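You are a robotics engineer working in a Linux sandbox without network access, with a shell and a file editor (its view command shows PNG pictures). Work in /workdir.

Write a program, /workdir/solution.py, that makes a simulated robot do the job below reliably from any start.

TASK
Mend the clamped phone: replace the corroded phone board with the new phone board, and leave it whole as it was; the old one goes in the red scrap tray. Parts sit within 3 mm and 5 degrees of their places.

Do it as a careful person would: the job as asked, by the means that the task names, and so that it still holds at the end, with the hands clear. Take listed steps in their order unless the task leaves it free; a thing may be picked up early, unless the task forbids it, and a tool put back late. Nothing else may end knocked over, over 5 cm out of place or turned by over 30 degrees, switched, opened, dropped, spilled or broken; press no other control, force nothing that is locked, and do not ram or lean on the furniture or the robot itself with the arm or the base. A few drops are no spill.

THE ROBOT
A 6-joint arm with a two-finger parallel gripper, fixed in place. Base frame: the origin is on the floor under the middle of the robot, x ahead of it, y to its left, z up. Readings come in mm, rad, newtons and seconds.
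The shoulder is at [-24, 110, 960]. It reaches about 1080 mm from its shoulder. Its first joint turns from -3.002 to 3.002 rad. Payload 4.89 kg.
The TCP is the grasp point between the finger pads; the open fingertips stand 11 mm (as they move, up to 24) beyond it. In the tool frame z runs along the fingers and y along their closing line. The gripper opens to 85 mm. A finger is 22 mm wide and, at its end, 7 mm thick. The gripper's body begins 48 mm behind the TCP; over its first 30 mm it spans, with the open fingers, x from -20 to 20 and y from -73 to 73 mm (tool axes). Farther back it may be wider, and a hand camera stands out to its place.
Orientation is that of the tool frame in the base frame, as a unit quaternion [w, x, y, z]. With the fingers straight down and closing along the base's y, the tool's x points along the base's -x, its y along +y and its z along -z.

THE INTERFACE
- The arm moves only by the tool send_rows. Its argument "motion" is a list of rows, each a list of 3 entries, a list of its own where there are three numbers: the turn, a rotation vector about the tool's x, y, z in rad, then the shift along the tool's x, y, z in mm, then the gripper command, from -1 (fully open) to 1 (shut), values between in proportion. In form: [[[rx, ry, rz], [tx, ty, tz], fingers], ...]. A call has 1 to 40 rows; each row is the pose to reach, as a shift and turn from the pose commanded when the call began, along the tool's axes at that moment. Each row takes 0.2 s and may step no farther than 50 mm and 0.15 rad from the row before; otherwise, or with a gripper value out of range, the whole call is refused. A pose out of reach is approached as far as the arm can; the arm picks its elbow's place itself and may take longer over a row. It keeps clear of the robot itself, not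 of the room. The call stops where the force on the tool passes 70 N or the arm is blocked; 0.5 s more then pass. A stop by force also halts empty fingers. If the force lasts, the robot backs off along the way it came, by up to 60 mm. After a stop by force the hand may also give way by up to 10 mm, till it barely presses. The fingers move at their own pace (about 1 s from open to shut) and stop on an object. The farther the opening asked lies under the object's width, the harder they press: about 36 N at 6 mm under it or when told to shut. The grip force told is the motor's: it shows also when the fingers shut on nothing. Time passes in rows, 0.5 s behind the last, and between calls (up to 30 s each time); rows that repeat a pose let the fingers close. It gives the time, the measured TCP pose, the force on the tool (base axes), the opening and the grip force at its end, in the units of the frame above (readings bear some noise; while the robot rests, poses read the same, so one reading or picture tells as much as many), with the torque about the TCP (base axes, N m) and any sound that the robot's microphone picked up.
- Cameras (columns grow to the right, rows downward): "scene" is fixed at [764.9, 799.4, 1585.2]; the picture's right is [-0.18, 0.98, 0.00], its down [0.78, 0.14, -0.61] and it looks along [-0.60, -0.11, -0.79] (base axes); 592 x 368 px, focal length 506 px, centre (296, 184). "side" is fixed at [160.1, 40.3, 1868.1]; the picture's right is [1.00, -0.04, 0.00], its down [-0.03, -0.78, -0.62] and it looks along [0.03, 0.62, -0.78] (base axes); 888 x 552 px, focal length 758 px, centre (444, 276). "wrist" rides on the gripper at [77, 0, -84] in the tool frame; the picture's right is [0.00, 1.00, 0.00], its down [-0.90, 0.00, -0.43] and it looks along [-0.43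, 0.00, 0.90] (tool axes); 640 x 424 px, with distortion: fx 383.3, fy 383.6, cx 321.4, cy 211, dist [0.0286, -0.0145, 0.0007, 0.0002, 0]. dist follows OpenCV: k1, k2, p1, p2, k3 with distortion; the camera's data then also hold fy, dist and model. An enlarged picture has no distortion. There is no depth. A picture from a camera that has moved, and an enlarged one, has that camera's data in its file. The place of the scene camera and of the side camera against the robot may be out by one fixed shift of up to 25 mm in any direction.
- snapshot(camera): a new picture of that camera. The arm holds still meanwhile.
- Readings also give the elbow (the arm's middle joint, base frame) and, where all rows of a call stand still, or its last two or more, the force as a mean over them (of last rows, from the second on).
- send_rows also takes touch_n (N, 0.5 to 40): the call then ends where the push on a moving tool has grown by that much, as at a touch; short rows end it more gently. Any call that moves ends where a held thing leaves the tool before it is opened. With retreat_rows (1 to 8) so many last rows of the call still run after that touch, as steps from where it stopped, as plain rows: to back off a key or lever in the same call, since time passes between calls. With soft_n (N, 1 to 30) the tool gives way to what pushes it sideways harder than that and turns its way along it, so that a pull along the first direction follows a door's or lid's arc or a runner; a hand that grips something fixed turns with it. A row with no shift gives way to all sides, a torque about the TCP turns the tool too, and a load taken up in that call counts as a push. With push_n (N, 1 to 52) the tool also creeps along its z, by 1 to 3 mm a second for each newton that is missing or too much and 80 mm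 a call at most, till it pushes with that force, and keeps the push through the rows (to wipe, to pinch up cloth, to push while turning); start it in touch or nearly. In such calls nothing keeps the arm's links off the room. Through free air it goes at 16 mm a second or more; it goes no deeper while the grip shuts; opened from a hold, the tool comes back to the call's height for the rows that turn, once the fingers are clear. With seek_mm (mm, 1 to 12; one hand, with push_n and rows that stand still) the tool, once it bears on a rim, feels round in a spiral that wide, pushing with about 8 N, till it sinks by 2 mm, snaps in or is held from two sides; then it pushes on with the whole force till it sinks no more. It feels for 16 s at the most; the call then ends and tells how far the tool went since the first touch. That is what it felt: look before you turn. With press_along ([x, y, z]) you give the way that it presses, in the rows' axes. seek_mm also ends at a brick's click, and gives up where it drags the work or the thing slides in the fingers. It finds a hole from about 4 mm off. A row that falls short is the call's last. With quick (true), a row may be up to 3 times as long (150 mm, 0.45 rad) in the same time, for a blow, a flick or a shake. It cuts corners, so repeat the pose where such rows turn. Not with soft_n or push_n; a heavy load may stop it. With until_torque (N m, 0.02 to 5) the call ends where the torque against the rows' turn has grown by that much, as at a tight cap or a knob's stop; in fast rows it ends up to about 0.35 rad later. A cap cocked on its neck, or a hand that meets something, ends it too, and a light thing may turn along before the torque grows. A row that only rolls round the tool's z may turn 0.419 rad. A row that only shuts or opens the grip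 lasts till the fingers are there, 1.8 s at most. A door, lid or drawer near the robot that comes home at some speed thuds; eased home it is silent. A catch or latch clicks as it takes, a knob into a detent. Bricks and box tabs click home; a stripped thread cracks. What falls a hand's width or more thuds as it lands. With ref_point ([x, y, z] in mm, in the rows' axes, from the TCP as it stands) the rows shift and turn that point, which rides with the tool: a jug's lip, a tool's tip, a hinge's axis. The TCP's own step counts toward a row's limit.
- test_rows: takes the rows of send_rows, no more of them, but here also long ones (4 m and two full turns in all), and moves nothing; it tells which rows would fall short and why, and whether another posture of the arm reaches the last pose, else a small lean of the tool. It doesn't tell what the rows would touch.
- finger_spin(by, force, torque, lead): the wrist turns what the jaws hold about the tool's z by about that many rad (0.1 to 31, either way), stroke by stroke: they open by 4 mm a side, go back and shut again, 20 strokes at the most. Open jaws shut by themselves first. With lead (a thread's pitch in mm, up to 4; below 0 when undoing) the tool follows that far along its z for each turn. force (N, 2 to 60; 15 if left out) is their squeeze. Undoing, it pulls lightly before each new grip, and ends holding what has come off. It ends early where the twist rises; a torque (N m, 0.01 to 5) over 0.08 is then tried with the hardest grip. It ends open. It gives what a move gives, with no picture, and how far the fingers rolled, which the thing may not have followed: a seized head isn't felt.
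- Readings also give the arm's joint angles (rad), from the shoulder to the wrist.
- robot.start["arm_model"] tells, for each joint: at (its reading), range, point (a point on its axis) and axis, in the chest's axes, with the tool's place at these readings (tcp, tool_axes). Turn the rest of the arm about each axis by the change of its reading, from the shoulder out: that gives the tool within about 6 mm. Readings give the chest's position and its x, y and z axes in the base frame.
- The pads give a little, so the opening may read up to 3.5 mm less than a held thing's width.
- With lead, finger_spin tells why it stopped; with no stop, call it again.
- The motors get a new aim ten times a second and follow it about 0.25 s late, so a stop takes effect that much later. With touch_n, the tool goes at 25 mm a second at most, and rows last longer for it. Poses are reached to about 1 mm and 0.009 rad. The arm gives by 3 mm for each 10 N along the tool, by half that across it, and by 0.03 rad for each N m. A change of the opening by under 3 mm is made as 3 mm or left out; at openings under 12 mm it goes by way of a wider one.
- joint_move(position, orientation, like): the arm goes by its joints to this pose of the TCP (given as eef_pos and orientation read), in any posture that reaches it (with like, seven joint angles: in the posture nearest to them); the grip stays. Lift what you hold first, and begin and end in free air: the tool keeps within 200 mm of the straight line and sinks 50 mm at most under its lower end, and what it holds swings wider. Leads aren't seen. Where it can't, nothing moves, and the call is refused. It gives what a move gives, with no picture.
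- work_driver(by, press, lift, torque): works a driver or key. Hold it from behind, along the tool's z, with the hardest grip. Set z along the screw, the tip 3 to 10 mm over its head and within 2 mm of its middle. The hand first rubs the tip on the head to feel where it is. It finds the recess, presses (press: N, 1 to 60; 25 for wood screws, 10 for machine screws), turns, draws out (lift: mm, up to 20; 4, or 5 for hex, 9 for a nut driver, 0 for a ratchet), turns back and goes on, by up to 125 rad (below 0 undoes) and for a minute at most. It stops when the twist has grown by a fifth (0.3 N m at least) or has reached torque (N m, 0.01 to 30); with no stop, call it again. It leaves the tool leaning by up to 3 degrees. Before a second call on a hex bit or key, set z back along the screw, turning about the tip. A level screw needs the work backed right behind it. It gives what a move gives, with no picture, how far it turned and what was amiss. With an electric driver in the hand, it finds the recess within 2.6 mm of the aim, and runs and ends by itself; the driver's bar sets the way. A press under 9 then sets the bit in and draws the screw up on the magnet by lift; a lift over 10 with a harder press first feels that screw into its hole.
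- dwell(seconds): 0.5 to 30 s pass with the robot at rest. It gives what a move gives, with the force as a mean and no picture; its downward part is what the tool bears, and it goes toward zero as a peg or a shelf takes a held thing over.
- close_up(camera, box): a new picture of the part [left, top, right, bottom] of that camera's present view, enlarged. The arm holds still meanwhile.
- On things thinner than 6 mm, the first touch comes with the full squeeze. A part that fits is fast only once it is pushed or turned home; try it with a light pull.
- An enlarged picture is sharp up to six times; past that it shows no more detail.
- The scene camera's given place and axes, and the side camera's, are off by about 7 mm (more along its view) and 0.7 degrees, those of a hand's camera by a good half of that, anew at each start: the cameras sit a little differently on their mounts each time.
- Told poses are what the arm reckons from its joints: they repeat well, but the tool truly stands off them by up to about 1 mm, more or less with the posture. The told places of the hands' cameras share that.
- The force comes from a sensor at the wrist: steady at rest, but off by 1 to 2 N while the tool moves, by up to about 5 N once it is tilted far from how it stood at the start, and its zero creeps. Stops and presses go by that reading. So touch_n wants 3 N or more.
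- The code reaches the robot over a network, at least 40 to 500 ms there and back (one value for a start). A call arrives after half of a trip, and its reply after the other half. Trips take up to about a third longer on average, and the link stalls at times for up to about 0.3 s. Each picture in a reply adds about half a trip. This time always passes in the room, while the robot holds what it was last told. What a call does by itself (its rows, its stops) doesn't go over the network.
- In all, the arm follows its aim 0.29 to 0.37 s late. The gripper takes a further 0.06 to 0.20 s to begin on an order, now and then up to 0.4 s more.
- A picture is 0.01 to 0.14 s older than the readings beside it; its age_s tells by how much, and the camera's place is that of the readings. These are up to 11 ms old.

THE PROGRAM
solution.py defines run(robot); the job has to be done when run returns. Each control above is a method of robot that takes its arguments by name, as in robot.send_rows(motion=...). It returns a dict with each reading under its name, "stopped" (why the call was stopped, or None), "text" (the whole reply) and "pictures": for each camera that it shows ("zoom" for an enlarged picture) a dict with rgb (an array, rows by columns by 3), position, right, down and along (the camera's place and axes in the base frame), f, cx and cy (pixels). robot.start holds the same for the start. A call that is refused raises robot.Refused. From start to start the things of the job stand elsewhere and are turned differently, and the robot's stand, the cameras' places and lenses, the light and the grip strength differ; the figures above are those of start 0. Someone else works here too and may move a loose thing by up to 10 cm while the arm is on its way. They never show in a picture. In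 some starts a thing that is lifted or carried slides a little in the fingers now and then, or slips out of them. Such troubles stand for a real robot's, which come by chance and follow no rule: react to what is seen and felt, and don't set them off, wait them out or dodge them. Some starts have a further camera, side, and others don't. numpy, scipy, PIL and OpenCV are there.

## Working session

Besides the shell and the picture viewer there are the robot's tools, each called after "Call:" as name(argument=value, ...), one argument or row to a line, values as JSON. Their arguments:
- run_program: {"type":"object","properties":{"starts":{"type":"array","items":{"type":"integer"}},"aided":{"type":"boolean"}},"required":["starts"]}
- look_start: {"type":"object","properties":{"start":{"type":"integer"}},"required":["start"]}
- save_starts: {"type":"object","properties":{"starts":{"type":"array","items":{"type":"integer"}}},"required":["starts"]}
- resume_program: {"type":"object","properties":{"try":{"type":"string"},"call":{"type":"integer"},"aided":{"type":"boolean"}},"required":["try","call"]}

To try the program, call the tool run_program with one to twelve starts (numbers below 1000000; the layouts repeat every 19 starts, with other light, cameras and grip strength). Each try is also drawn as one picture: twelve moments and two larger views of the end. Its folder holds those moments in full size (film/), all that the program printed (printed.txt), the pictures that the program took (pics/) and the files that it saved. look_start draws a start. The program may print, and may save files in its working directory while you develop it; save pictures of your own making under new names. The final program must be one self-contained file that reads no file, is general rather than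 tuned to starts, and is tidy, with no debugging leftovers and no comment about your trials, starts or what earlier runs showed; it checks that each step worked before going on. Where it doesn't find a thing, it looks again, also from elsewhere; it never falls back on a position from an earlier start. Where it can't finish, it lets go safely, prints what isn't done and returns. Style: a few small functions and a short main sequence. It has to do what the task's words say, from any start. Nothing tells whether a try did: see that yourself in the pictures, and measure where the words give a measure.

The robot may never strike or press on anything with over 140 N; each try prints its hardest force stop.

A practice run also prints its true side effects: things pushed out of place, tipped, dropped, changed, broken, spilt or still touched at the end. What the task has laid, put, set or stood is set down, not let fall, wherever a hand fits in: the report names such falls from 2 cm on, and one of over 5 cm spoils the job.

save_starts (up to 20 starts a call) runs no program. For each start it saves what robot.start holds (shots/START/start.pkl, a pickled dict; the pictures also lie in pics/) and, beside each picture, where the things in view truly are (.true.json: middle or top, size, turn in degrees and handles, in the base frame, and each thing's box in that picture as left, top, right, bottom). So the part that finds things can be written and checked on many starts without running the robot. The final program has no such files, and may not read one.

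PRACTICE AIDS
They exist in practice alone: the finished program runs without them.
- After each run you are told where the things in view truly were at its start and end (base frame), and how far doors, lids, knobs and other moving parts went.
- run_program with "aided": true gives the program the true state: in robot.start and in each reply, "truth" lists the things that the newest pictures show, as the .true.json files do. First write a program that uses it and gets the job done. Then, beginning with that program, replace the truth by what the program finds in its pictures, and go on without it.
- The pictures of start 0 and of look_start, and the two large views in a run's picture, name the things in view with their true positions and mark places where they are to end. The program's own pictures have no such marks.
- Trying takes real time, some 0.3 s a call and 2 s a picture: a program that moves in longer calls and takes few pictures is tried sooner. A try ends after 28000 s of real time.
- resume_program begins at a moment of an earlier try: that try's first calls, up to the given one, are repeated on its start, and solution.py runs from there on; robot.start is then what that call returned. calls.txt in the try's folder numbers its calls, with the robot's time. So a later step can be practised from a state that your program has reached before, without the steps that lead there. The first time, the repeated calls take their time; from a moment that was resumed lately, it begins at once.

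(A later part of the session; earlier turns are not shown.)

```bash
cd /workdir && ls && wc -l p1_vision.py p2_job.py devhook.py && cat p1_vision.py
```

```text
aided.py
body.py
cal.pkl
cal2.pkl
col.pkl
devhook.py
ds.py
exp_probe.py
fits.pkl
lib.py
mk.sh
mont.py
p1_old.py
p1_vision.py
p2_job.py
pics
rot.py
runs
shots
solution.py
start0
t1.py
t10.py
t11.py
t12.py
t2.py
t3.py
t4.py
t5.py
t6.py
t7.py
t8.py
t9.py
tex.pkl
v0.py
view
  367 p1_vision.py
  410 p2_job.py
   47 devhook.py
  824 total
"""Replace the corroded board of the clamped phone with the new one.

The phone is opened layer by layer, the old board goes into the scrap tray, and the new board and
the layers go back in. Every thing is located by fitting its shape and colours to pictures.
Lengths are in mm. A pose is a 4 x 4 matrix; a thing's origin is the middle of its underside, with
x along its length and z up.
"""
import cv2
import numpy as np
from scipy.spatial.transform import Rotation


# ---------------------------------------------------------------- poses

def step(x=0, y=0, z=0, turn=(0, 0, 0)):
    """The pose that lies a shift and a rotation vector away from the origin."""
    pose = np.eye(4)
    pose[:3, :3], pose[:3, 3] = Rotation.from_rotvec(turn).as_matrix(), (x, y, z)
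    return pose


def level(xy, z, yaw):
    return step(xy[0], xy[1], z, (0, 0, yaw))


def between(start, end):
    """Shift and rotation vector from one pose to another, in the axes of the first."""
    change = np.linalg.inv(start) @ end
    return change[:3, 3], Rotation.from_matrix(change[:3, :3]).as_rotvec()


def place(pose, points):
    return points @ pose[:3, :3].T + pose[:3, 3]


def yaw_of(pose):
    return np.arctan2(pose[1, 0], pose[0, 0])


def tilt_of(pose):
    return np.arccos(min(abs(pose[2, 2]), 1.0))


def facing(pose, yaw):
    """The pose, turned end for end if that brings it nearer to a heading."""
    return pose if np.cos(yaw_of(pose) - yaw) >= 0 else pose @ step(turn=(0, 0, np.pi))


def near(pose, other, distance, angle):
    shift, turn = between(pose, other)
    return np.linalg.norm(shift) < distance and np.linalg.norm(turn) < angle


# ---------------------------------------------------------------- the things of the job

# log(red / green), log(blue / green) and the range of log brightness, all against the bench top.
COLOURS = {
    "olive": (-0.12, -0.34, -1.6, 0.3), "green": (-0.74, -0.42, -1.5, 0.2), "brown": (0.28, -0.37, -1.4, 0.2),
    "red": (0.74, -0.06, -1.6, 0.2), "purple": (0.55, 0.32, -1.4, 0.1), "cream": (0.04, -0.10, -0.4, 0.9),
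    "white": (0.02, -0.03, -0.1, 0.9), "slate": (-0.01, 0.045, -1.1, -0.25), "black": (0.0, 0.02, -3.0, -0.85),
    "dark": (0.0, 0.02, -3.0, -0.65), "metal": (0.0, -0.01, -0.55, 0.9), "bench": (0.0, 0.0, -0.6, 0.35)}


def oblong(x0, x1, y0, y1, gap=2.0):
    """Points all round a rectangle, anticlockwise."""
    corners = np.array([(x0, y0), (x1, y0), (x1, y1), (x0, y1), (x0, y0)], float)
    return np.vstack([np.linspace(a, b, int(np.abs(b - a).max() / gap) + 1, endpoint=False)
                      for a, b in zip(corners, corners[1:])])


def circle(radius):
    angles = np.linspace(0, 2 * np.pi, 32, endpoint=False)
    return radius * np.c_[np.cos(angles), np.sin(angles)]


class Thing:
    """A box of one colour with marks on its top.

    A mark is a colour (None: any but the box's own) and an outline. seat is the thing's place in the
    phone (along it, and above the bench), tips how far above its underside the fingertips take it.
    """

    def __init__(self, name, size, colour, marks=(), seat=None, tips=None, catch=True):
        self.name, self.size, self.colour, self.marks = name, np.array(size, float), colour, marks
        self.seat, self.tips, self.catch = seat, tips, catch
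        self.length, self.width, self.height = size
        self.corners = (np.array(list(np.ndindex(2, 2, 2))) - (0.5, 0.5, 0)) * size
        x, y = self.size[:2] / 2
        gap = np.sqrt(x * y) / 8
        grid = np.array([(a, b) for a in np.linspace(2 - x, x - 2, int(2 * x / gap))
                         for b in np.linspace(2 - y, y - 2, int(2 * y / gap))])
        self.patches = []                   # points of the top, their colour, whether it shows there, weight
        for shade, outline in marks[::-1]:
            depth = np.array([cv2.pointPolygonTest(np.float32(outline), tuple(p), True) for p in grid])
            if shade != "any":
                self.add_patch(grid[depth > 1], shade or colour, bool(shade), 0.7 if shade else 0.2)
            grid = grid[depth < -1]
        self.add_patch(grid, colour, True, 1.0)
        along = np.linspace(-0.85, 0.85, 10)
        rims = np.array([[(a * side, side) for a in along] for side in (-1, 1)])
        rims = np.r_[rims, rims[..., ::-1]]
        self.rims = np.array([np.dstack([rims * (self.size[:2] / 2 + out), np.full(rims.shape[:2], z)])
                              for out, z in ((-2.5, self.height), (3, self.height), (3, 0))])

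    def add_patch(self, points, colour, shows, weight):
        points = points[np.random.default_rng(0).permutation(len(points))[:70]]
        self.patches.insert(0, (np.c_[points, np.full(len(points), self.height)], colour, shows, weight))

    def borders(self, eye):
        """Sharp colour borders seen from a point: points, their directions, a point inside, its colour."""
        half, middle = self.size / 2, np.array([0, 0, self.height / 2])
        for along in range(3):
            across = [(along + 1) % 3, (along + 2) % 3]
            for signs in np.array([(1, 1), (1, -1), (-1, 1), (-1, -1)]):
                if np.sum(signs * (eye - middle)[across] > half[across]) == 1 and half[along] > 3:
                    points = np.zeros((int(half[along]), 3))
                    points[:, along] = np.linspace(1.5 - half[along], half[along] - 1.5, len(points))
                    points[:, across] = signs * half[across]
                    yield points + middle, np.eye(3)[along], middle, self.colour
        for shade, outline in self.marks:
            if shade in ("purple", "dark"):
                points = np.c_[outline, np.full(len(outline), self.height)]
                yield points, (np.roll(points, 1, 0) - np.roll(points, -1, 0)) / 4, points.mean(0), shade


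BOARD_MARKS = [(None, oblong(-15, 15, -22, 22)), (None, oblong(-48, -24, -17, -1)), (None, oblong(24, 36, -8, 4))]
COVER = Thing("cover", (135, 56, 12.3), "olive", [(None, oblong(27, 50, -12, 12))], (0, 25), 2)
SPEAKER = Thing("loudspeaker", (26, 36, 10), "slate", [("dark", circle(10)), ("metal", circle(4))], (38, 25), 3)
BATTERY = Thing("battery", (68, 42, 10), "cream", [("purple", oblong(-33, 33, 8, 20)), (None, oblong(-30, 4, -17, -7))],
                (-18, 25), 1.5)
FRAME = Thing("inner frame", (135, 56, 4.3), "black", [("white", oblong(-51, 15, -20, 20))], (0, 20.3), -4)
OLD_BOARD = Thing("corroded board", (124, 44, 1), "brown", BOARD_MARKS, (0, 18), -3.5, catch=False)
NEW_BOARD = Thing("new board", (124, 44, 1), "green", BOARD_MARKS, (0, 18), -3.5, catch=False)
TRAY = Thing("scrap tray", (160, 84, 20), "red", [("any", oblong(-70, 70, -30, 30))])
LAYERS = (COVER, SPEAKER, BATTERY, FRAME)   # from the outside in


# ---------------------------------------------------------------- seeing

def likeness(rgb, colour):
    """How well white-balanced pixels match a colour, from 0 to 1."""
    log = np.log(rgb + 0.05)
    red, blue, darkest, lightest = COLOURS[colour]
    a, b, bright = log[..., 0] - log[..., 1] - red, log[..., 2] - log[..., 1] - blue, log.mean(-1)
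    strength, hue = np.hypot(red, blue), np.arctan2(blue, red)
    miss = ((a * np.cos(hue) + b * np.sin(hue)) / (0.025 + 0.3 * strength + 0.02 * bright ** 2)) ** 2
    miss += ((b * np.cos(hue) - a * np.sin(hue)) / (0.035 + 0.08 * strength + 0.02 * bright ** 2)) ** 2
    miss += ((bright - np.clip(bright, darkest, lightest)) / 0.13) ** 2
    return np.exp(-miss / 2).astype(np.float32)


class View:
    """A picture and its camera. mount corrects the camera's told pose; hidden are solids before it."""

    def __init__(self, picture, mount=np.eye(4), hidden=()):
        self.lens = picture
        axes = Rotation.from_matrix(np.c_[picture["right"], picture["down"], picture["along"]])
        self.camera = step(*picture["position"], axes.as_rotvec()) @ mount
        rgb = picture["rgb"].astype(np.float32)
        self.clear = np.pad(np.ones(np.subtract(rgb.shape[:2], 4), np.uint8), 2)
        for corners in hidden:
            cv2.fillConvexPoly(self.clear, cv2.convexHull(np.int32(self.project(corners))), 0)
        grey = rgb[(self.clear > 0) & (np.ptp(rgb, axis=2) < 0.2 * rgb.max(2)) & (rgb.min(2) > 50)]
        self.rgb = rgb / (np.median(grey, axis=0) if len(grey) else 128)
        self.smooth = cv2.GaussianBlur(self.rgb, (0, 0), 0.8)
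        self.log, self.maps = np.log(self.smooth + 0.05), {}

    def like(self, colour):
        if colour not in self.maps:
            self.maps[colour] = likeness(self.smooth, colour)
        return self.maps[colour]

    def project(self, points, camera=None):
        camera, lens = self.camera if camera is None else camera, self.lens
        local = (points - camera[:3, 3]) @ camera[:3, :3]
        depth = np.maximum(local[..., 2], 1)
        x, y = np.clip(local[..., 0] / depth, -1.5, 1.5), np.clip(local[..., 1] / depth, -1.5, 1.5)
        k1, k2, p1, p2 = lens.get("dist", np.zeros(4))[:4]
        r2 = x * x + y * y
        scale = 1 + (k1 + k2 * r2) * r2 + 2 * (p1 * y + p2 * x)
        return np.stack([lens["cx"] + lens["f"] * (x * scale + p2 * r2),
                         lens["cy"] + lens.get("fy", lens["f"]) * (y * scale + p1 * r2)], -1) - 0.5

    def on_plane(self, columns, rows, z):
        """Roughly where the rays through these pixels come down to a height."""
        lens = self.lens
        rays = np.c_[columns - lens["cx"], rows - lens["cy"], np.full(len(rows), lens["f"])] @ self.camera[:3, :3].T
        return self.camera[:3, 3] + rays * ((z - self.camera[2, 3]) / np.minimum(rays[:, 2], -1))[:, None]

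    def index(self, pixels):
        rows, columns = self.clear.shape
        return (np.clip(pixels[..., 1] + 0.5, 0, rows - 1).astype(int),
                np.clip(pixels[..., 0] + 0.5, 0, columns - 1).astype(int))


def rate(views, thing, poses):
    """How well the thing at each of these poses would explain the views, from 0 to 1."""

    def pixels(view, points):
        return view.index(view.project(points @ poses[:, :3, :3].transpose(0, 2, 1) + poses[:, None, :3, 3]))

    score = np.ones(len(poses))
    for points, colour, shows, weight in thing.patches:
        agree, seen = 0.5, 1.0
        for view in views:
            at = pixels(view, points)
            like, clear = view.like(colour)[at], view.clear[at]
            agree, seen = agree + ((like if shows else 1 - like) * clear).sum(1), seen + clear.sum(1)
        score *= 1 - weight + weight * agree / seen
        if weight == 1:
            score *= agree / seen * np.minimum(seen / len(points), 1) ** 0.5
    agree, seen = 0.5, 1.0
    for view in views:
        at = pixels(view, thing.rims.reshape(-1, 3))
        shade, clear = view.log[at].reshape(len(poses), 3, 4, -1, 3), view.clear[at].reshape(len(poses), 3, 4, -1).min(1)
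        contrast = np.minimum(abs(shade[:, 1:] - shade[:, :1]).max((1, 4)) / 0.3, 1)
        agree, seen = agree + (contrast * clear).sum(2), seen + clear.sum(2)
    return score * (0.55 + 0.45 * agree / seen).prod(1)


def search(views, thing, heights, rise=False, tilted=False):
    """The best of many poses, sown on patches of the thing's colour and then improved by trial."""
    rng = np.random.default_rng(0)
    sown = []
    for points, colour, shows, _ in thing.patches:
        for view in views:
            rows, columns = np.nonzero(view.like(colour) * view.clear > 0.5)
            if shows and colour not in ("slate", "metal", "white") and len(rows):
                pick, z = rng.integers(len(rows), size=2000), rng.choice(heights, 2000)
                turns = rng.uniform(-1, 1, (2000, 3)) * (np.pi, 0.5 * tilted, 0.5 * tilted)
                offsets = Rotation.from_euler("ZYX", turns).apply(rng.choice(points, 2000))
                sown.append(np.c_[view.on_plane(columns[pick], rows[pick], z + offsets[:, 2]) - offsets, turns])
    if not sown:
        return None

    def poses(trials):
        result = np.tile(np.eye(4), (len(trials), 1, 1))
        result[:, :3, :3], result[:, :3, 3] = Rotation.from_euler("ZYX", trials[:, 3:]).as_matrix(), trials[:, :3]
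        return result

    trials, spread = np.vstack(sown), np.array([1, 1, rise or tilted, 0.02, 0.025 * tilted, 0.03 * tilted])
    trials = trials[np.argsort(-rate(views, thing, poses(trials)))]
    for keep, size in ((120, 7), (80, 6), (50, 4), (30, 3), (20, 3), (12, 2), (8, 1.5), (6, 1), (4, 0.7)):
        brood = trials[:keep, None] + rng.normal(size=(keep, 1600 // keep, 6)) * spread * size
        brood[:, 0], brood[:, 1] = trials[:keep], trials[:keep] + (0, 0, 0, np.pi, 0, 0)
        brood[:, 1, 4:] *= -1
        brood[..., 4:] = np.clip(brood[..., 4:], -0.6, 0.6)
        scores = rate(views, thing, poses(brood.reshape(-1, 6))).reshape(keep, -1)
        trials = brood[np.arange(keep), scores.argmax(1)][np.argsort(-scores.max(1))]
    return poses(trials[:1])[0]


def match_borders(view, thing, pose, reach):
    """For points on the thing's borders: where the picture shows them, and the border's normal there."""
    offsets, found = np.arange(-reach - 4, reach + 4.1, 0.5), []
    for points, way, inside, colour in thing.borders(place(np.linalg.inv(pose), view.camera[:3, 3])):
        pixels = view.project(place(pose, points))
        along = view.project(place(pose, points + way)) - pixels
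        along /= np.linalg.norm(along, axis=1, keepdims=True) + 1e-9
        normal = along[:, ::-1] * (1, -1)
        normal *= np.sign(((pixels - view.project(place(pose, inside))) * normal).sum(1, keepdims=True))
        lines = pixels[:, None] + offsets[:, None] * normal[:, None]
        profile = np.mean([cv2.remap(view.rgb, np.float32(lines + side * along[:, None]), None, cv2.INTER_LINEAR)
                           for side in (-1.5, 0, 1.5)], axis=0)
        like, slope = likeness(profile, colour), np.linalg.norm(profile[:, 9:-5] - profile[:, 5:-9], axis=2)
        before, here, after = slope[:, :-2], slope[:, 1:-1], slope[:, 2:]
        merit = here * (here >= before) * (here > after) * like[:, 2:-14] * (1 - 0.9 * like[:, 14:-2])
        merit *= np.exp(-0.5 * (offsets[8:-8] / reach) ** 2) * view.clear[view.index(lines[:, 8:-8])]
        best = np.arange(len(points)), merit.argmax(1)
        shift = offsets[8:-8][best[1]] + (before - after)[best] / (4 * np.minimum((before - 2 * here + after)[best], -1e-6))
        found.append(np.c_[points, pixels + np.clip(shift, -reach, reach)[:, None] * normal, normal][merit[best] > 0.02])
    return np.split(np.vstack(found), [3, 5], axis=1)


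def refine(views, thing, pose, spread, mount_spread=(0,) * 6, reaches=(8, 5, 3, 2)):
    """Fit the thing's borders; spread tells how far each shift and turn is expected to be off.

    Returns the pose and, if mount_spread allows one, the correction of the camera's mount.
    """
    spread, cameras = np.r_[spread, mount_spread], [view.camera for view in views]
    free = np.eye(12)[spread > 0] * spread
    x = np.zeros(len(free))

    def unpack(x):
        change = x @ free
        return pose @ step(*change[:3], change[3:6]), step(*change[6:9], change[9:])

    def misfit(x):
        at, mount = unpack(x)
        return np.concatenate([((view.project(place(at, points), camera @ mount) - pixels) * normals).sum(1)
                               for view, camera, (points, pixels, normals) in zip(views, cameras, matches)])

    for reach in reaches:
        matches = [match_borders(view, thing, unpack(x)[0], reach) for view in views]
        slopes = np.array([misfit(x + 1e-3 * unit) - misfit(x) for unit in np.eye(len(x))]) * 1e3
        for _ in range(5):
            miss = misfit(x)
            weighted = slopes * 0.5 / (1 + (4 * miss / reach) ** 2)
            x = x - np.linalg.solve(weighted @ slopes.T + np.eye(len(x)), weighted @ miss + x)
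        for view, camera in zip(views, cameras):
            view.camera = camera @ unpack(x)[1]
    return unpack(x)


FLAT = (10, 10, 0, 0, 0, 0.2)
LEVEL = (10, 10, 10, 0, 0, 0.2)
LOOSE = (10, 10, 10, 0.2, 0.2, 0.2)
MOUNT = (4, 4, 6, 0.007, 0.007, 0.007)


def agreement(views, thing, pose):
    """The share of the thing's borders that the views show just where this pose puts them."""
    shown, expected = 0, 1
    for view in views:
        points, pixels, normals = match_borders(view, thing, pose, 3)
        shown += np.exp(-((view.project(place(pose, points)) - pixels) * normals).sum(1) ** 2).sum()
        expected += sum(len(border[0]) for border in thing.borders(place(np.linalg.inv(pose), view.camera[:3, 3])))
    return shown / expected


def fit_lying(views, thing, heights):
    """The pose of a thing that lies somewhere, level unless a tilt fits clearly better; or None."""
    fits = []
    for tilted, spread in ((False, LEVEL), (False, LOOSE), (True, LOOSE)):
        pose = search(views, thing, heights, rise=True, tilted=tilted)
        if pose is None:
            return None
        pose = refine(views, thing, pose, spread)[0]
        score = rate(views, thing, pose[None])[0]
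        fits.append((agreement(views, thing, pose) * score ** 0.5 * (1.12 if spread is LEVEL else 1), score, pose))
    _, score, pose = max(fits, key=lambda fit: fit[0])
    return pose if score > 0.2 else None


def fit_held(view, thing, pose):
    """The pose of a thing in the fingers, which may have sagged and tipped from the given one."""
    tip = 0.05 * (thing.length / 135) ** 2
    trials = [pose @ step(z=-sag, turn=(0, pitch, 0))
              for sag in np.arange(-1.5, 8, 1.5) for pitch in np.linspace(-2 * tip, 2 * tip, 7)]
    trials.sort(key=lambda trial: agreement([view], thing, trial))
    fits = [refine([view], thing, trial, (0.5, 1, 3, 0.005, tip, 0.005), reaches=(5, 3, 2))[0] for trial in trials[-4:]]
    return max(fits, key=lambda fit: agreement([view], thing, fit))


def bare_bench(views, points):
    """Which of these points of the bench top the views show to be bare."""
    seen, bare = np.zeros(points.shape[:-1], bool), np.ones(points.shape[:-1], bool)
    for view in views:
        relief = cv2.morphologyEx(view.log.mean(2), cv2.MORPH_GRADIENT, np.ones((5, 5)))
        at = view.index(view.project(points))
        clear = view.clear[at] > 0
        seen, bare = seen | clear, bare & (~clear | ((view.like("bench") > 0.2) & (relief < 0.12))[at])
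    return seen & bare


def tip_reach(opening):
    """How far the fingertips stand beyond the TCP; they swing on links."""
    return np.sqrt(57.5 ** 2 - (opening / 2 - 5.5) ** 2) - 33


def finger_solids(tool, opening, margin):
    """Corners of two solids that enclose the fingers."""
    inner, tip = opening / 2 - margin, tip_reach(opening) + margin
    profile = [(inner, tip), (inner + 9 + 2 * margin, tip), (inner + 20 + 2 * margin, tip - 15), (inner, -25), (90, -40),
               (inner, -55)]
    return [place(tool, np.array([(x, side * y, z) for y, z in profile for x in (-11 - margin, 11 + margin)]))
            for side in (-1, 1)]
```

```bash
cd /workdir && cat p2_job.py
```

```text
# ---------------------------------------------------------------- the hand

OPEN = 85                   # the gripper's full opening
HIGH = 1060                 # a height of the TCP that clears all that stands on a bench


class Setback(Exception):
    """A step did not work, but may be tried again."""


class Stuck(Exception):
    """The job can't be finished."""


class Hand:
    """The gripper and its camera. aim is the pose last commanded, from which new rows count."""

    def __init__(self, robot):
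        self.robot, self.reading = robot, robot.start
        self.aim, self.opening, self.mount = self.pose, OPEN, np.eye(4)
        self.load, self.snapped = None, False

    @property
    def pose(self):
        return step(*self.reading["eef_pos"], Rotation.from_quat(np.roll(self.reading["orientation"], -1)).as_rotvec())

    @property
    def width(self):
        return self.reading["gripper_width"]

    def move(self, goal, pace=30, rest=2, **options):
        """Go straight to a pose, pace mm a row. Tells whether the hand was stopped on its way."""
        shift, turn = between(self.aim, goal)
        count = int(np.clip(np.ceil(max(np.linalg.norm(shift) / pace, np.linalg.norm(turn) / 0.12)), 1, 40 - rest))
        rows = [[(turn * share).tolist(), (shift * share).tolist(), 1 - 2 * self.opening / OPEN]
                for share in np.minimum(np.arange(1, count + rest + 1) / count, 1)]
        self.reading = self.robot.send_rows(motion=rows, **options)
        stopped = self.reading["stopped"] or ""
        if "row's line" in stopped:
            share = between(self.aim, self.pose)[0] @ shift / max(shift @ shift, 1e-6)
            goal = self.aim @ step(*shift * share, turn * np.clip(share, 0, 1))
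        shift, turn = between(goal, self.pose)
        share = 1 if "measured one" in stopped or "push_n" in options or np.linalg.norm(shift) > 1.5 else 0.25
        self.aim = goal @ step(*shift * share, turn * share)
        self.snapped |= "snap" in self.reading["text"]
        if self.load and ("left the tool" in stopped or abs(self.width - self.load.width) > 4):
            raise Setback(f"the {self.load.name} slipped from the fingers")
        return bool(stopped)

    def rise_to(self, z, **options):
        return self.move(step(z=z - self.aim[2, 3]) @ self.aim, **options)

    def travel(self, goal):
        """Go to a pose; a way from or to high above the bench runs up there, within the arm's reach."""
        if abs(goal[2, 3] - self.aim[2, 3]) > 100:
            top = max(goal[2, 3], self.aim[2, 3])
            for pose in (self.aim, goal):
                if pose[2, 3] < top:
                    self.move(raised(pose, top), rest=0)
        if self.move(goal) and not near(self.pose, goal, 30, 0.2):
            raise Setback("the hand did not get to its place")

    def fingers(self, opening):
        self.opening = opening
        self.move(self.aim, rest=1)

    def press(self, seek):
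        """Push the load home, feeling round for the way in if asked; then ease off."""
        if not self.move(self.aim, rest=3, push_n=30, **({"seek_mm": 2.5} if seek else {})):
            self.move(self.aim, push_n=2)

    def look(self, hidden=()):
        picture = self.robot.snapshot(camera="wrist")["pictures"]["wrist"]
        return View(picture, self.mount, hidden)

    def look_from(self, goal, margin=2):
        self.travel(goal)
        return self.look(finger_solids(self.pose, self.width, margin))


def raised(pose, z, reach=800):
    """The pose at another height, drawn in toward the robot if it would be out of reach there."""
    pose = pose.copy()
    pose[:3, 3] = *pose[:2, 3] * min(1, reach / np.hypot(*pose[:2, 3])), z
    return pose


# ---------------------------------------------------------------- finding things

DOWN = step(turn=(0, np.pi, 0))             # the tool over a level thing, the camera toward the thing's -x
REACH = 880                                 # how far from the robot a part may be laid
LOOK = 90                                   # height of the TCP above the bench for a close look


def best_fit(views, thing, heights, least, **freedom):
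    pose = search(views, thing, heights, **freedom)
    return pose if pose is not None and rate(views, thing, pose[None])[0] > least else None


def glimpse_phone(hand):
    """Rough poses of the phone's cover, seen from high up: where a fixed camera shows it, then all round."""
    heights, start = np.arange(700, 860, 10), np.arctan2(*hand.aim[1::-1, 3])
    hints = (best_fit([View(picture)], COVER, heights, 0.25, rise=True)
             for camera, picture in hand.robot.start["pictures"].items() if camera != "wrist")
    bearings = [np.arctan2(*hint[1::-1, 3]) for hint in hints if hint is not None]
    hand.rise_to(max(HIGH, hand.aim[2, 3]))
    for bearing in bearings + [start + swing for swing in (0, -0.5, 0.5, -1, -1.5)]:
        view = hand.look_from(level((0, 0), HIGH, bearing) @ step(550) @ DOWN, 5)
        cover = best_fit([view], COVER, heights, 0.25, rise=True)
        if cover is not None:
            yield facing(cover, bearing)


def find_phone(hand):
    """The pose of the cover on the phone. The camera's mount is measured on it, and its height is felt."""
    for rough in glimpse_phone(hand):
        views = [hand.look_from(rough @ step(z=125) @ DOWN, 5)]
        cover = best_fit(views, COVER, [rough[2, 3]], 0.3, rise=True)
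        if cover is None:
            continue
        over = facing(cover, yaw_of(rough))
        hand.opening = 15
        hand.move(over @ step(-20, 0, 65) @ DOWN)
        touched = hand.move(over @ step(-20, 0, 10) @ DOWN, pace=2, touch_n=3)
        cover[2, 3] = over[2, 3] = hand.pose[2, 3] - tip_reach(hand.width) - COVER.height
        hand.rise_to(over[2, 3] + 75)
        hand.fingers(OPEN)
        views += [hand.look_from(over @ step(x, 0, z, (0, 0, turn)) @ DOWN, 5)
                  for x, z, turn in ((0, 80, 1.4), (0, 65, 0), (0, 80, -1.4), (-40, 65, 0), (-60, 150, 0))]
        cover, mount = refine(views, COVER, cover, FLAT, MOUNT, (32, 24, 16, 8, 4, 2, 2))
        if touched and min(rate([view], COVER, cover[None])[0] for view in views) > 0.3:
            hand.mount = mount
            return cover
    raise Stuck("the phone was not found")


class Bench:
    """The place of work: where the phone is clamped, and where each thing was last seen."""

    def __init__(self, hand):
        cover = find_phone(hand)
        self.hand, self.seen, self.phone = hand, {}, cover @ step(z=-COVER.seat[1])
        self.top, self.yaw = self.phone[2, 3], yaw_of(facing(cover, np.arctan2(*cover[1::-1, 3])))
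        self.down = DOWN if np.cos(self.yaw - yaw_of(cover)) > 0 else step(turn=(np.pi, 0, 0))
        for part in (*LAYERS, OLD_BOARD):
            self.seen[part] = self.seat(part)

    def seat(self, part):
        return self.phone @ step(part.seat[0], 0, part.seat[1])

    def overlook(self, pose, x=0, y=0):
        """A view from high up of the bench about a place."""
        return self.hand.look_from(raised(level(pose[:2, 3], 0, self.yaw) @ step(x - 30, y), HIGH) @ DOWN)

    def guesses(self, thing):
        """Where the thing was last seen, then where it shows from high up, ever farther round."""
        if thing in self.seen:
            yield self.seen[thing]
        centre = self.seen.get(thing, self.phone @ step(-150))
        for x, y in ((0, 0), (0, -150), (-150, 0), (150, 0), (0, 150), (0, -300), (-200, -250), (0, 0)):
            views = [self.overlook(centre, x + shift, y) for shift in (-80, 20)]
            pose = best_fit(views, thing, self.top + np.arange(0, 30, 3), 0.15, rise=True)
            if pose is not None:
                yield pose

    def inspect(self, thing, guess):
        """The thing's pose as two close views of a place show it, or None."""
        over = facing(level(guess[:2, 3], self.top + LOOK, yaw_of(guess)), self.yaw) @ DOWN
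        views = [self.hand.look_from(over @ step(back)) for back in (50, -5)]
        heights = np.r_[self.top + np.arange(0, 40, 4), [guess[2, 3]] * 5]
        pose = fit_lying(views, thing, heights)
        if pose is None:
            return None
        poses = np.array([pose, facing(pose, yaw_of(self.phone))])
        return poses[np.argmax(rate(views, thing, poses) * (1, 1.03))]

    def locate(self, thing):
        """Find a thing and measure its pose from right above it."""
        for guess in self.guesses(thing):
            for _ in range(3):
                pose = self.inspect(thing, guess)
                if pose is None:
                    break
                if np.linalg.norm((pose - guess)[:2, 3]) < 20 and abs(np.sin(yaw_of(pose) - yaw_of(guess))) < 0.3:
                    self.seen[thing] = pose
                    return pose
                guess = pose
        raise Stuck(f"the {thing.name} was not found")

    def free_spot(self, part):
        """A pose on bare bench on the robot's side of the phone that leaves room for the deeper layers."""
        side = np.sign(np.linalg.inv(self.phone)[1, 3])
        x, y = np.meshgrid(np.arange(-320, 321, 4.0), side * np.arange(0, 441, 4.0), indexing="ij")
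        points = place(self.phone, np.stack([x, y, 0 * x], -1))
        middle = self.phone @ step(y=side * 200)
        bare = bare_bench([self.overlook(middle, shift) for shift in (-180, 0)], points)
        far = np.hypot(x, y) + 1e4 * (np.hypot(points[..., 0], points[..., 1]) > REACH)
        for layer in sorted(LAYERS[LAYERS.index(part):][::-1], key=lambda layer: -layer.length):
            room = 4 * cv2.distanceTransform(np.pad(np.uint8(bare), 1), cv2.DIST_L2, 5)[1:-1, 1:-1]
            room = cv2.erode(room, np.ones((layer.length // 4 | 1, (layer.width + 24) // 4 | 1)))
            best = np.argmax(np.where(room > 8, 5 * np.minimum(room, 28) - far, -np.inf))
            if layer is part and room.flat[best] > 8 and far.flat[best] < 1e4:
                return self.phone @ step(x.flat[best], y.flat[best])
            bare &= (abs(x - x.flat[best]) > layer.length / 2 + 8) | (abs(y - y.flat[best]) > layer.width / 2 + 8)
        raise Setback(f"no room was found for the {part.name}")


# ---------------------------------------------------------------- handling things

CARRY = 45                                  # height of a carried part's underside above the bench


class Grasp:
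    """A part taken in the fingers. hold is its pose in the tool frame."""

    def __init__(self, bench, part, pose):
        self.bench, self.hand, self.part = bench, bench.hand, part
        hand, opening = bench.hand, part.width + 12
        swing = tip_reach(part.width) - tip_reach(opening)
        on_bench = pose[2, 3] + part.tips < bench.top + 1
        grip = pose @ step(z=part.tips + tip_reach(part.width)) @ bench.down
        hand.opening = opening
        hand.move(grip @ step(z=-30))
        if hand.move(grip @ step(z=(swing + 2) * on_bench), pace=3, touch_n=4):
            hand.move(hand.aim @ step(z=0.4 - swing))
        if between(hand.pose, grip)[0][2] > part.height - part.tips - 2:
            raise Setback(f"the fingers met something beside the {part.name}")
        hand.fingers(0)
        if abs(hand.width - part.width) > 2:
            hand.fingers(opening)
            raise Setback(f"the fingers missed the {part.name}")
        hand.load, depth = part, between(hand.pose, pose)[0]
        self.hold = self.first_hold = step(depth[0], 0, depth[2]) @ bench.down
        hand.move(hand.aim @ step(z=-14), pace=2.5, rest=0)
        hand.rise_to(hand.aim[2, 3] + max(0, bench.top + CARRY - place(self.pose, part.corners)[:, 2].min()))
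        self.follow()

    @property
    def pose(self):
        return self.hand.pose @ self.hold

    def follow(self):
        """See how the part lies in the fingers now."""
        pose = fit_held(self.hand.look(), self.part, self.hand.pose @ self.first_hold)
        self.hold = np.linalg.inv(self.hand.pose) @ pose

    def move(self, goal, **options):
        return self.hand.move(goal @ np.linalg.inv(self.hold), **options)

    def carry(self, goal):
        """Bring the part over a pose, low above the bench but higher where it meets something."""
        for extra in (0, 10, 20):
            z = self.bench.top + CARRY + extra
            self.move(level(self.pose[:2, 3], z, yaw_of(self.pose)), rest=0)
            stopped = self.move(step(z=z - goal[2, 3]) @ goal, touch_n=6)
            self.follow()
            if not stopped:
                return
        raise Setback(f"something is in the way of the {self.part.name}")

    def lower(self, goal, force=3):
        """Lower the part onto a pose till it bears. Tells how far above the pose it stays."""
        if between(goal, self.pose)[0][2] > 18:
            self.move(goal @ step(z=14), pace=5, rest=0, touch_n=force)
        self.move(goal @ step(z=-6), pace=1.2, touch_n=force)
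        return between(goal, self.pose)[0][2]

    def set_down(self, goal):
        self.carry(goal)
        self.lower(goal)
        let_go(self.bench)


def let_go(bench, gap=4):
    """Set down whatever is in the fingers, open them a little, draw the hand up and open it wide."""
    hand, part = bench.hand, bench.hand.load
    hand.load = None
    if part:
        bench.seen[part] = level(hand.pose[:2, 3], bench.top, yaw_of(hand.pose @ bench.down))
        hand.fingers(min(hand.width + 2 * gap, OPEN))
    hand.rise_to(max(hand.aim[2, 3], bench.top + LOOK), rest=0)
    hand.opening = OPEN


def recover(bench):
    """After a setback, lower anything that is still held till it bears, and let go."""
    hand, part = bench.hand, bench.hand.load
    hand.load = None
    if part and hand.width > 5:
        hand.rise_to(bench.top + tip_reach(hand.width), pace=2.5, touch_n=3)
    hand.load = part
    let_go(bench)


# ---------------------------------------------------------------- the steps of the repair

def persist(bench, part, done, attempt):
    """Look at the part and make an attempt on it, till it is seen to be done."""
    for left in range(8, -1, -1):
        try:
            pose = bench.locate(part)
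            if done(pose):
                return pose
            if left:
                attempt(pose)
        except Setback as setback:
            print(f"Trying again: {setback}.")
            recover(bench)
    raise Stuck(f"the {part.name} would not go to its place")


def take_off(bench, part):
    """Lift a layer off the phone and lay it on the bench."""

    def lies_flat(pose):
        return abs(pose[2, 3] - bench.top) < 3 and tilt_of(pose) < 0.05

    def attempt(pose):
        spot = bench.free_spot(part)
        Grasp(bench, part, bench.locate(part)).set_down(spot)

    persist(bench, part, lies_flat, attempt)


def scrap(bench, board):
    """Put a board in the scrap tray, as low as the fingers fit in."""
    bench.locate(TRAY)

    def in_tray(pose):
        if np.linalg.norm((pose - bench.seen[TRAY])[:2, 3]) > 60:
            return False
        corners = place(np.linalg.inv(bench.locate(TRAY)) @ pose, board.corners)
        return np.all(abs(corners[:, :2]) < TRAY.size[:2] / 2) and corners[:, 2].max() < TRAY.height

    def attempt(pose):
        grasp, goal = Grasp(bench, board, pose), facing(bench.seen[TRAY], bench.yaw)
        goal = level(goal[:2, 3], bench.top, yaw_of(facing(goal, yaw_of(bench.phone))))
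        grasp.carry(goal)
        bench.hand.rise_to(bench.top + 12.5 + tip_reach(board.width), pace=3, touch_n=3)
        let_go(bench, 1.75)

    persist(bench, board, in_tray, attempt)


def insert(grasp, seat):
    """Work a held part into its seat, a little to one side or other at each try. Tells whether it went home."""
    hand, part = grasp.hand, grasp.part
    grasp.carry(seat)
    for x, y in ((0, 0), (0, 0), (0.8, 0), (-0.8, 0), (0, 0.8), (0, -0.8))[:3 if part.catch else None]:
        goal = seat @ step(x, y)
        grasp.move(goal @ step(z=14), pace=5, touch_n=4)
        gap = grasp.lower(goal)
        if part.catch and gap < 8:
            for seek in (gap > 2, gap <= 2):
                hand.press(seek)
                if hand.snapped:
                    return True
        elif not part.catch and gap < 7:
            grasp.lower(goal, force=8)
            grasp.follow()
            if near(grasp.pose, seat, 2, 0.025):
                return True
        hand.rise_to(hand.aim[2, 3] + seat[2, 3] + 14 - grasp.pose[2, 3], pace=3)
        grasp.follow()
    return False


def put_in(bench, part):
    """Fit a part into the phone. If it won't go, it is laid back and taken anew."""
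    hand, seat, rests = bench.hand, bench.seat(part), []
    hand.snapped = False

    def seated(pose):
        return near(pose, seat, 2.5, max(0.025, 2 / part.length)) and (hand.snapped or not part.catch)

    def attempt(pose):
        if tilt_of(pose) < 0.01 and not near(pose, seat, 80, np.pi):
            rests.append(pose)
        grasp = Grasp(bench, part, pose)
        hand.snapped = False
        if insert(grasp, seat):
            let_go(bench)
        elif rests:
            grasp.set_down(rests[-1])
        else:
            raise Setback(f"the {part.name} did not go in")

    persist(bench, part, seated, attempt)


def run(robot):
    hand, bench = Hand(robot), None
    steps = [(f"take off the {part.name}", take_off, part) for part in LAYERS]
    steps += [(f"scrap the {OLD_BOARD.name}", scrap, OLD_BOARD)]
    steps += [(f"put in the {part.name}", put_in, part) for part in (NEW_BOARD, *LAYERS[::-1])]
    try:
        bench = Bench(hand)
        bench.locate(NEW_BOARD)
        while steps:
            _, action, part = steps[0]
            action(bench, part)
            steps.pop(0)
        print("The phone is mended, and the corroded board is in the scrap tray.")
    except (Stuck, Setback, robot.Refused) as trouble:
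        print(f"Stopped: {trouble}. Not done: {', '.join(step[0] for step in steps)}.")
        if bench:
            recover(bench)
    hand.move(raised(hand.aim, HIGH))
```

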